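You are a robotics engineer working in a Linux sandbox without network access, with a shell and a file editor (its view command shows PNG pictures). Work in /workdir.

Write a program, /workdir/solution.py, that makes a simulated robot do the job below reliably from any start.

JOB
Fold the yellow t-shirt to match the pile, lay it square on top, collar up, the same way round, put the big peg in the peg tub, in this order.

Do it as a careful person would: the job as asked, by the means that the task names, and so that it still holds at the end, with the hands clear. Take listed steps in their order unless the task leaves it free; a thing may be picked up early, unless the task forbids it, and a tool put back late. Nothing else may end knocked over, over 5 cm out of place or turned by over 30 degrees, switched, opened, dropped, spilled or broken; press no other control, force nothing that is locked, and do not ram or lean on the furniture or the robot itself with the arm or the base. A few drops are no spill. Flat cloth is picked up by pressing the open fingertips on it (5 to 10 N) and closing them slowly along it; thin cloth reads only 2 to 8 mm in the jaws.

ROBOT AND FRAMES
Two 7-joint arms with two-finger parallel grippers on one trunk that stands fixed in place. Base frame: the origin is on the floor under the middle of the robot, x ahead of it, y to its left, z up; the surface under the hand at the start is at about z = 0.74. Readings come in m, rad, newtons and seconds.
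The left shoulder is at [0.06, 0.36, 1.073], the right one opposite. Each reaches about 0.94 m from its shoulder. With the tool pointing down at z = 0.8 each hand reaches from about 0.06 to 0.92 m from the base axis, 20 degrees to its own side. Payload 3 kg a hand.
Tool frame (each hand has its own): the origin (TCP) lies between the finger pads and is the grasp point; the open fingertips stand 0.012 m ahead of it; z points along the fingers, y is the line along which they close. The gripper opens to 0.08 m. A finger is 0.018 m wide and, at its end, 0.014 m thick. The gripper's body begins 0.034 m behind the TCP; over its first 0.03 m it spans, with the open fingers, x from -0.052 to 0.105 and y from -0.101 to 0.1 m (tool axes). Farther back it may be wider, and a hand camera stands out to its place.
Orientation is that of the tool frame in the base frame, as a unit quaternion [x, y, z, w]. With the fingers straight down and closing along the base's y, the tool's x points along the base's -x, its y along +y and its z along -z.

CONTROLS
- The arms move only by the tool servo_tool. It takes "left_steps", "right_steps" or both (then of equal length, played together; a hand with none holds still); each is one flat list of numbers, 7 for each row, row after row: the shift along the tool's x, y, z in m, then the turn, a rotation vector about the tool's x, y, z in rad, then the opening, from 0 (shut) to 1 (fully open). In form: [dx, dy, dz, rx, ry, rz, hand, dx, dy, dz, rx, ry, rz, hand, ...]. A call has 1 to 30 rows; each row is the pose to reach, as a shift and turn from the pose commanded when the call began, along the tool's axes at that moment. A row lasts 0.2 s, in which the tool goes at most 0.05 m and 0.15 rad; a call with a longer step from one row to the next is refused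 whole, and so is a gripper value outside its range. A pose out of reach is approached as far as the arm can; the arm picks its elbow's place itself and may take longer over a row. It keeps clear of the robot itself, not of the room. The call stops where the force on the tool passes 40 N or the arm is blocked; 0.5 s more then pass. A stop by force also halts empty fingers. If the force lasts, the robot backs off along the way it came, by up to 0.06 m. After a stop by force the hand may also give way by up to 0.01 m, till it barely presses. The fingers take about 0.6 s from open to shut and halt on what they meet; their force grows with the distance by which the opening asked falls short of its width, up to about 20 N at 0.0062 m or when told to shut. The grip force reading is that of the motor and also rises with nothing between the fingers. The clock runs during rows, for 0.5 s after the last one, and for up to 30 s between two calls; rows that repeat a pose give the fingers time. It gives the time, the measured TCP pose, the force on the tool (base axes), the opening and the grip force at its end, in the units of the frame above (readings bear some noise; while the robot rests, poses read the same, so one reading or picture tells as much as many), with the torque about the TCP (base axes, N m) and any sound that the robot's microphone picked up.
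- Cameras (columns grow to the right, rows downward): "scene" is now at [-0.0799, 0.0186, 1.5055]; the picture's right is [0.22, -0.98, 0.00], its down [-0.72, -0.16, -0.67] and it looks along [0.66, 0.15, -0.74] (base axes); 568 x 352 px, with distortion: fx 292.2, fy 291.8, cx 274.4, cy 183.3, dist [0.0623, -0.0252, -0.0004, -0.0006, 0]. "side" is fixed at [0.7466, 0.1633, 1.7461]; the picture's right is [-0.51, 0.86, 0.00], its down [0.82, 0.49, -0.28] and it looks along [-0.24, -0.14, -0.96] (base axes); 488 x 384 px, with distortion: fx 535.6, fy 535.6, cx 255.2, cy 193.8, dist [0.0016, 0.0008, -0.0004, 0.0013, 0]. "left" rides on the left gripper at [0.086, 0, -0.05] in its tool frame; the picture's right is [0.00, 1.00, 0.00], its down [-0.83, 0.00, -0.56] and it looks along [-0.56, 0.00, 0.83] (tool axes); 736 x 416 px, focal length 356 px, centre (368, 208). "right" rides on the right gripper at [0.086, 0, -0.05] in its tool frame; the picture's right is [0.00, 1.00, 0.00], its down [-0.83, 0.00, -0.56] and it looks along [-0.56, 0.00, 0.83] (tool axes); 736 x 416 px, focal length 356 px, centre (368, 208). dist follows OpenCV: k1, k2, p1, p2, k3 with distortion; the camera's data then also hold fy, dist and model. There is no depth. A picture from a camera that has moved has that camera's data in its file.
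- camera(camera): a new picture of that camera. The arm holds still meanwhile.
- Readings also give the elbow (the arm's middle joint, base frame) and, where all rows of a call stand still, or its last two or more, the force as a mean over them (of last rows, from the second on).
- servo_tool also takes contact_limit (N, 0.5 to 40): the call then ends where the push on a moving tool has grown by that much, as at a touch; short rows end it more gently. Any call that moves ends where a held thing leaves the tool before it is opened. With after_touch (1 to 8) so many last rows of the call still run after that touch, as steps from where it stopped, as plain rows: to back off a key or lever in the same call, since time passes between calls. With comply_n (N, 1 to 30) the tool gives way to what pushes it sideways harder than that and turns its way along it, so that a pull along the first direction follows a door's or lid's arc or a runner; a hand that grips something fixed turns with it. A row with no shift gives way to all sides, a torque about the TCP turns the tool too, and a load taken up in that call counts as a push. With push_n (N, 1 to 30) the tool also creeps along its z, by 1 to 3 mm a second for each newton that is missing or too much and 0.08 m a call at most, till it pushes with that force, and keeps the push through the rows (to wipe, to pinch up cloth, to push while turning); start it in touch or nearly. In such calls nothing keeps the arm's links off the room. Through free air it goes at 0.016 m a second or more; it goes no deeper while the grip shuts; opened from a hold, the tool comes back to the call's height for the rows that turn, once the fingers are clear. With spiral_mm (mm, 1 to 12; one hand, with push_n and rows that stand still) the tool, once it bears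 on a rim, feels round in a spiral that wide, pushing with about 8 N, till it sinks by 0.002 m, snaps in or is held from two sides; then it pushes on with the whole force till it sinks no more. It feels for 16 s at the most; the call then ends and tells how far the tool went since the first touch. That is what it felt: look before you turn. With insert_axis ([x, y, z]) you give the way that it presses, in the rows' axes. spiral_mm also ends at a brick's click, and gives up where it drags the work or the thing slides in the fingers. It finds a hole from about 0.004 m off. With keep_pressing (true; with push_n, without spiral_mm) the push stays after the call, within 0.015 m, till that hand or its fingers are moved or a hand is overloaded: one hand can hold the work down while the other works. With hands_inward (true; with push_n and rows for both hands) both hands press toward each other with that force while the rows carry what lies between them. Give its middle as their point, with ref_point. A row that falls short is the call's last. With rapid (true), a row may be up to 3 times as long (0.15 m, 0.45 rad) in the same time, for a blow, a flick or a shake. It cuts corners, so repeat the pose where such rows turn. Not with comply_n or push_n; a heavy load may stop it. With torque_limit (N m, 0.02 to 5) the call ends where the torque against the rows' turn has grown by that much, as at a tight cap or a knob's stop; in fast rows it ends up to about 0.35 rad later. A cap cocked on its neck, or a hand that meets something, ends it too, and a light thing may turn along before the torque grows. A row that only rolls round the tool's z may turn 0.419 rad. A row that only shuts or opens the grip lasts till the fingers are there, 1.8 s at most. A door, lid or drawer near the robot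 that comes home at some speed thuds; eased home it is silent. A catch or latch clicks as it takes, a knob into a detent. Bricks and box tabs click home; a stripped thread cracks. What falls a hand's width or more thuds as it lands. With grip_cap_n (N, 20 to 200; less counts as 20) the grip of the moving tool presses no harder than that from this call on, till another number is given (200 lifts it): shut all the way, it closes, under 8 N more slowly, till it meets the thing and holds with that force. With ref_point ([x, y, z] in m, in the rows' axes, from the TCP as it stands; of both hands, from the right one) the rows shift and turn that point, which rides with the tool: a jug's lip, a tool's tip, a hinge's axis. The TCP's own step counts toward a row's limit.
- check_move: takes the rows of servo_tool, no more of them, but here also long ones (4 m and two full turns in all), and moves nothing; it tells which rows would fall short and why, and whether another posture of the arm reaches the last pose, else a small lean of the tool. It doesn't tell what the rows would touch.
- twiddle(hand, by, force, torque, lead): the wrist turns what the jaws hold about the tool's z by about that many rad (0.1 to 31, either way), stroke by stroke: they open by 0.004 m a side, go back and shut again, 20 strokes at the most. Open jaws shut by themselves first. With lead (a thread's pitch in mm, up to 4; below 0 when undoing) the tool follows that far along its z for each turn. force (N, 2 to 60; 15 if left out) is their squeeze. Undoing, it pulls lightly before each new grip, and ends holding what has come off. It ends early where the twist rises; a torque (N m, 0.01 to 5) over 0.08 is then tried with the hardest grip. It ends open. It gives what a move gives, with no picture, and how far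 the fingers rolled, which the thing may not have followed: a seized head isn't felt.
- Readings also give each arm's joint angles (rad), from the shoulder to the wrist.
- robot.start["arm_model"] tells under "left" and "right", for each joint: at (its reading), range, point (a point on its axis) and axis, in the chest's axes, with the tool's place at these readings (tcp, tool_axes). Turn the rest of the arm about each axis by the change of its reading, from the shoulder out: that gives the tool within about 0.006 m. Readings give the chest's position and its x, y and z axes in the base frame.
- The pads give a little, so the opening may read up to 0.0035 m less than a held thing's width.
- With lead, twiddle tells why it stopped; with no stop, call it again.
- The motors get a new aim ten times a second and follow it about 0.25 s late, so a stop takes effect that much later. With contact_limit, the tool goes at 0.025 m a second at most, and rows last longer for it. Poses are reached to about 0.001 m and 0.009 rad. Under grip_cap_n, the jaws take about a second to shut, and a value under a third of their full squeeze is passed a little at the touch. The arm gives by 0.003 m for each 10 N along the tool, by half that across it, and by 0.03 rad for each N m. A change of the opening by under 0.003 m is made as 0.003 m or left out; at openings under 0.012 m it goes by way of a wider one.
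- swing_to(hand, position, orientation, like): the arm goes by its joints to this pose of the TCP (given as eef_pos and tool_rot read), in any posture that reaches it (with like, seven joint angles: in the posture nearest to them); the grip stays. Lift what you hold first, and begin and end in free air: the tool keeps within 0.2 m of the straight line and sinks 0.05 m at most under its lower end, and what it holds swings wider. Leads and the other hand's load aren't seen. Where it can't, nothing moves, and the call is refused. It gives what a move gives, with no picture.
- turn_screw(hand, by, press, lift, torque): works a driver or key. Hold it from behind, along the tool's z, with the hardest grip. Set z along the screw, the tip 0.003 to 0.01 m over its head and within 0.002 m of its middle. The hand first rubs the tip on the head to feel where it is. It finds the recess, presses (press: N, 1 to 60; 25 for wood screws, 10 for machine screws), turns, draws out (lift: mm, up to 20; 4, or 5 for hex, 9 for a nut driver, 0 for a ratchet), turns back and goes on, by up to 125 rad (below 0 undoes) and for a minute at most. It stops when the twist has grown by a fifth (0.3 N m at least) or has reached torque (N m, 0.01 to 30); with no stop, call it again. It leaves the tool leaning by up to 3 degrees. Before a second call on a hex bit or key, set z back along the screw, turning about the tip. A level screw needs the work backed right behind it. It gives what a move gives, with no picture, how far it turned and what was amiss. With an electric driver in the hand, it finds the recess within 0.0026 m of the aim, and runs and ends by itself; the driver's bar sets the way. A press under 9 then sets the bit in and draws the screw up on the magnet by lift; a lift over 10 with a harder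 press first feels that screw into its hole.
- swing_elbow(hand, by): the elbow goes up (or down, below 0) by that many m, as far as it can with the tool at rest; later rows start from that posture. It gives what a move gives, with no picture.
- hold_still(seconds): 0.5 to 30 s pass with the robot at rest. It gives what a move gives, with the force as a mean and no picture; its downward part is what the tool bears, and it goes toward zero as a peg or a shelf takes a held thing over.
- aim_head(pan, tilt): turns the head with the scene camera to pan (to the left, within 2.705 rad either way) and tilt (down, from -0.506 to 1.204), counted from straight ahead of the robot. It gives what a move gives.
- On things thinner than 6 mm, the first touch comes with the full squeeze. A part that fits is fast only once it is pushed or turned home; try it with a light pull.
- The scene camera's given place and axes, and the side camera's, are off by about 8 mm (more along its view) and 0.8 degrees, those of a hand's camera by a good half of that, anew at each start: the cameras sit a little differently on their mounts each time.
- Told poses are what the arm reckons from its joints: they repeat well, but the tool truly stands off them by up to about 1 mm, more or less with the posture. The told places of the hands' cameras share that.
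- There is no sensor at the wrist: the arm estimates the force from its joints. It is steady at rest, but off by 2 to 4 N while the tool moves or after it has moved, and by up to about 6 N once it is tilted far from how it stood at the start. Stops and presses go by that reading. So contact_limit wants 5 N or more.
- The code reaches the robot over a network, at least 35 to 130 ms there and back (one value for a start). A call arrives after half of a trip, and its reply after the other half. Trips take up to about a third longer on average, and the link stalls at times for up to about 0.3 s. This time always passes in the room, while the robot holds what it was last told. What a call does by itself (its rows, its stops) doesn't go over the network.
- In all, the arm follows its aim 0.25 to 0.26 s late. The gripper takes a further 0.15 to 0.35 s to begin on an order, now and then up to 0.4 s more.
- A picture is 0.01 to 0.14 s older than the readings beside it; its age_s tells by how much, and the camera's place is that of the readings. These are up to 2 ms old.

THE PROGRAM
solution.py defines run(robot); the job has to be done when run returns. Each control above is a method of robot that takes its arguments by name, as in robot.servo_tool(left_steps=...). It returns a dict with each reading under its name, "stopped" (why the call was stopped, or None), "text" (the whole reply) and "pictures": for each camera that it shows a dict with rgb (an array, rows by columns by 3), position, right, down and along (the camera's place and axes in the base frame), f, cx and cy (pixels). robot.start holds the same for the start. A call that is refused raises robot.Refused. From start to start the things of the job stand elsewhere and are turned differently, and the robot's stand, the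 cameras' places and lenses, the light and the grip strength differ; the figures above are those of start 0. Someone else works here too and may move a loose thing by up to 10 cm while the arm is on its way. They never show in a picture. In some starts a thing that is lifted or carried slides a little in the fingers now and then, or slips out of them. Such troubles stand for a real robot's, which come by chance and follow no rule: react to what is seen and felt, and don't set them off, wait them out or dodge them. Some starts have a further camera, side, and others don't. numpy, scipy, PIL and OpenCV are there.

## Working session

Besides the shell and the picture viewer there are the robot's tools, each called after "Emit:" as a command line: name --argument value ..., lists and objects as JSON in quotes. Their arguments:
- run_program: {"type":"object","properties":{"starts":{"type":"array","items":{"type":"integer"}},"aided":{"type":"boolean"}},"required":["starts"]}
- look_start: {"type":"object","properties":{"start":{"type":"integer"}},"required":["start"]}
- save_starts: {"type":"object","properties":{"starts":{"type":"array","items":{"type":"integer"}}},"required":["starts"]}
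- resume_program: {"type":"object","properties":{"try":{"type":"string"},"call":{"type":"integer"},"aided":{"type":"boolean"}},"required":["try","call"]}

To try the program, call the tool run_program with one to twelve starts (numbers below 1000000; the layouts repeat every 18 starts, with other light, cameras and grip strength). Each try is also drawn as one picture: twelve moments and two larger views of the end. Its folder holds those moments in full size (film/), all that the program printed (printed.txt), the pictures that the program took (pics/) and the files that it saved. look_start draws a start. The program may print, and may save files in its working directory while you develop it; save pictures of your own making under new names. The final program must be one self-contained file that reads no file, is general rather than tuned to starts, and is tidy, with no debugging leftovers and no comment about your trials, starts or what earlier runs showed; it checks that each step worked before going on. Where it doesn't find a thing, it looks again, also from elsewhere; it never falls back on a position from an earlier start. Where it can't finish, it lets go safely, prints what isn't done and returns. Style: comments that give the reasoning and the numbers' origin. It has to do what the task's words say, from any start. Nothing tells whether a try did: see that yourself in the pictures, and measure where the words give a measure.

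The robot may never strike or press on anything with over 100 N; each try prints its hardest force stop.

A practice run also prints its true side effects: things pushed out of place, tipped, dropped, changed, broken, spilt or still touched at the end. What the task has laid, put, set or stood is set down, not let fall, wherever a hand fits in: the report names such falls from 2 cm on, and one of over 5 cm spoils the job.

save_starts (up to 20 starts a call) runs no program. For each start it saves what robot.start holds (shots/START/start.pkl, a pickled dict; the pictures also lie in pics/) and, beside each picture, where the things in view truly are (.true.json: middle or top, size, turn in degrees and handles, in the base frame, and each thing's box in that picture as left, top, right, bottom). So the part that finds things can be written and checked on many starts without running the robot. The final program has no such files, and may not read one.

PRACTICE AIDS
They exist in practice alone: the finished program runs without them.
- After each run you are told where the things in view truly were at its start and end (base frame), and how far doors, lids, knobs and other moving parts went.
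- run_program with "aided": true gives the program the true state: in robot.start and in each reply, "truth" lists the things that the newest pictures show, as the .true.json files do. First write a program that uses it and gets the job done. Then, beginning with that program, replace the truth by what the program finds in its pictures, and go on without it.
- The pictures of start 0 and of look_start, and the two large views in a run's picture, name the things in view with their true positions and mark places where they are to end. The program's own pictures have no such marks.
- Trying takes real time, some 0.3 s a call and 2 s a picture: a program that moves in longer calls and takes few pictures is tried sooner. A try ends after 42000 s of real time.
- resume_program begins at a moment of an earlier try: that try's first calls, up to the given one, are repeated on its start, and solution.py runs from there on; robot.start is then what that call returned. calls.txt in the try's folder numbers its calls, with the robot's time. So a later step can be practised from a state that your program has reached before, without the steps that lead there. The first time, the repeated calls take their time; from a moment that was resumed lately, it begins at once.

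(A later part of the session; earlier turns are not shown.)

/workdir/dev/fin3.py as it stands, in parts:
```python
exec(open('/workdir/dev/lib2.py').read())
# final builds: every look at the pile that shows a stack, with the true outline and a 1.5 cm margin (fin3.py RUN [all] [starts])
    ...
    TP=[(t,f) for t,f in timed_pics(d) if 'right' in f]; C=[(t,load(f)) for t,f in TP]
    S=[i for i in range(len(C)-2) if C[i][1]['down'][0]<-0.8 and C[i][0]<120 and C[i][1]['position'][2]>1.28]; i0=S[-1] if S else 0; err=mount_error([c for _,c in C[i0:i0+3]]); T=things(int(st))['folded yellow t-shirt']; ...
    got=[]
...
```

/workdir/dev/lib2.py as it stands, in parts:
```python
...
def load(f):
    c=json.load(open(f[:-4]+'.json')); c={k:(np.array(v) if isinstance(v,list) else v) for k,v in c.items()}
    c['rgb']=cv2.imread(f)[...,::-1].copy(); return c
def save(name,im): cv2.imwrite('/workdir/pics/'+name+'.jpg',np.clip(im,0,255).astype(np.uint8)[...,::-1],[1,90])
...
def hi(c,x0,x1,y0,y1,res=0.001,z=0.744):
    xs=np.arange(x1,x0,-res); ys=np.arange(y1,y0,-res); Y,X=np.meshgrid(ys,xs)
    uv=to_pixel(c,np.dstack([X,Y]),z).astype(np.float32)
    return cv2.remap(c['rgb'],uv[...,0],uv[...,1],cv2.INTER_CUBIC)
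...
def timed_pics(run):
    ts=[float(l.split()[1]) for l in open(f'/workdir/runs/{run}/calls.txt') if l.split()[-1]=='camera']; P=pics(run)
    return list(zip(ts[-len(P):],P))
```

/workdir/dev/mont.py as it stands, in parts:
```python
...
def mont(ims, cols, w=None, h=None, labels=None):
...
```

View /workdir/pics/a.jpg

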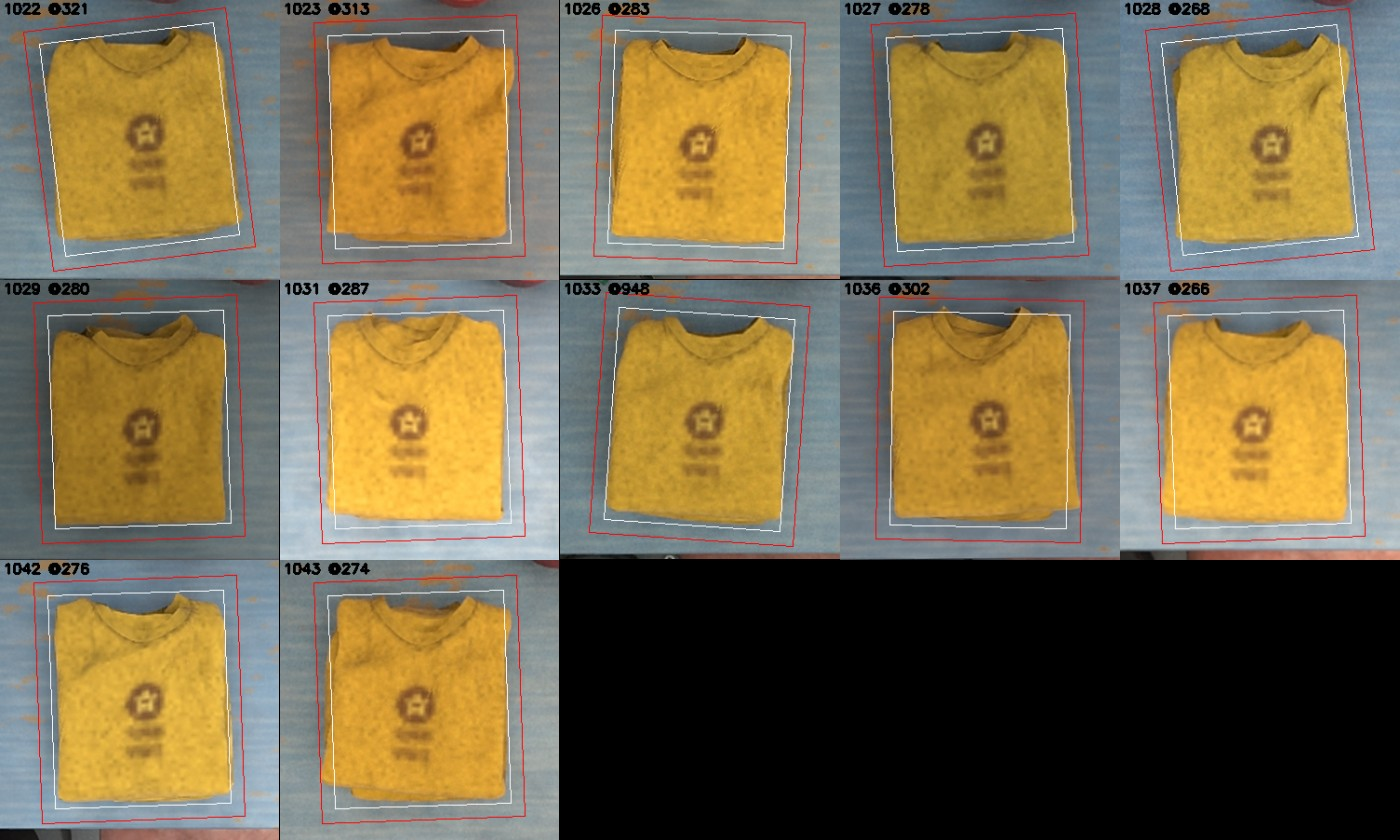

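```bash
cd /workdir; python3 dev/pk2.py 066 1033 | cut -c1-80; python3 dev/fin3.py 066 all 1033 | cut -c1-110; cmp solution.py src_v7/final.py && echo same; grep -n -i "trial\|start [0-9]\|earlier\|\btried\b\|debug\|#DEV\|note(\|open(" solution.py; python3 - <<'E'
exec(open('/workdir/dev/lib2.py').read())
ims=[]
for t,f in timed_pics('066_start1033'):
    c=load(f)
    if 'left' in f and 60<t<900 and c['position'][2]>1.2:
        im=hi(c,0.28,0.88,-0.15,0.5,0.004,0.745).copy(); cv2.putText(im,'%d'%t,(3,14),0,0.5,(255,255,255),2); ims.append(im)
save('a',mont(ims,8,140,130))
E
```

```text
1033 488 L0.201 W0.185 f0.92 c0.107 v-0.001
1033 893 L0.214 W0.182 f0.94 c0.123 v-0.003
1033 @899 beyond the true pile: near -0.006 far -0.012 right -0.004 left -0.008 emblem [-0.027  0.004]
1033 @948 beyond the true pile: near -0.007 far -0.001 right -0.001 left -0.000 emblem [-0.001 -0.005]
same
1149:        # 0.195 m from the fold. The far fingers start 0.006 m beyond it and scoop 0.018 m of it into the grip.
```

View /workdir/pics/a.jpg

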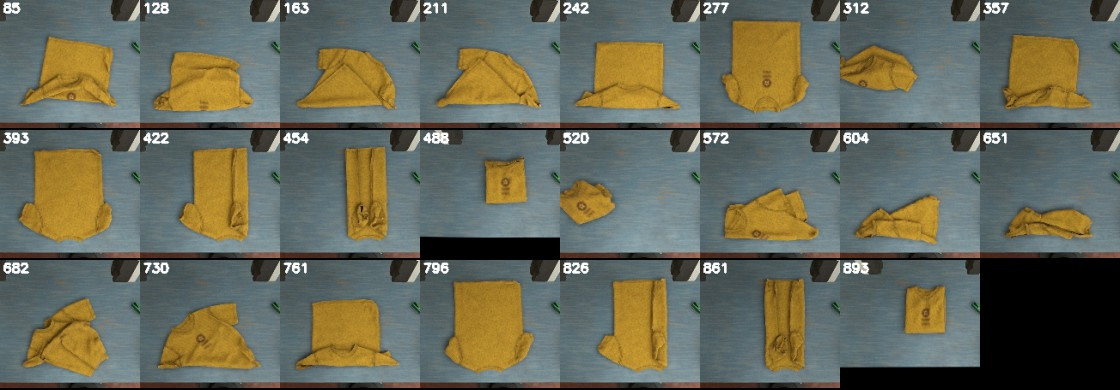

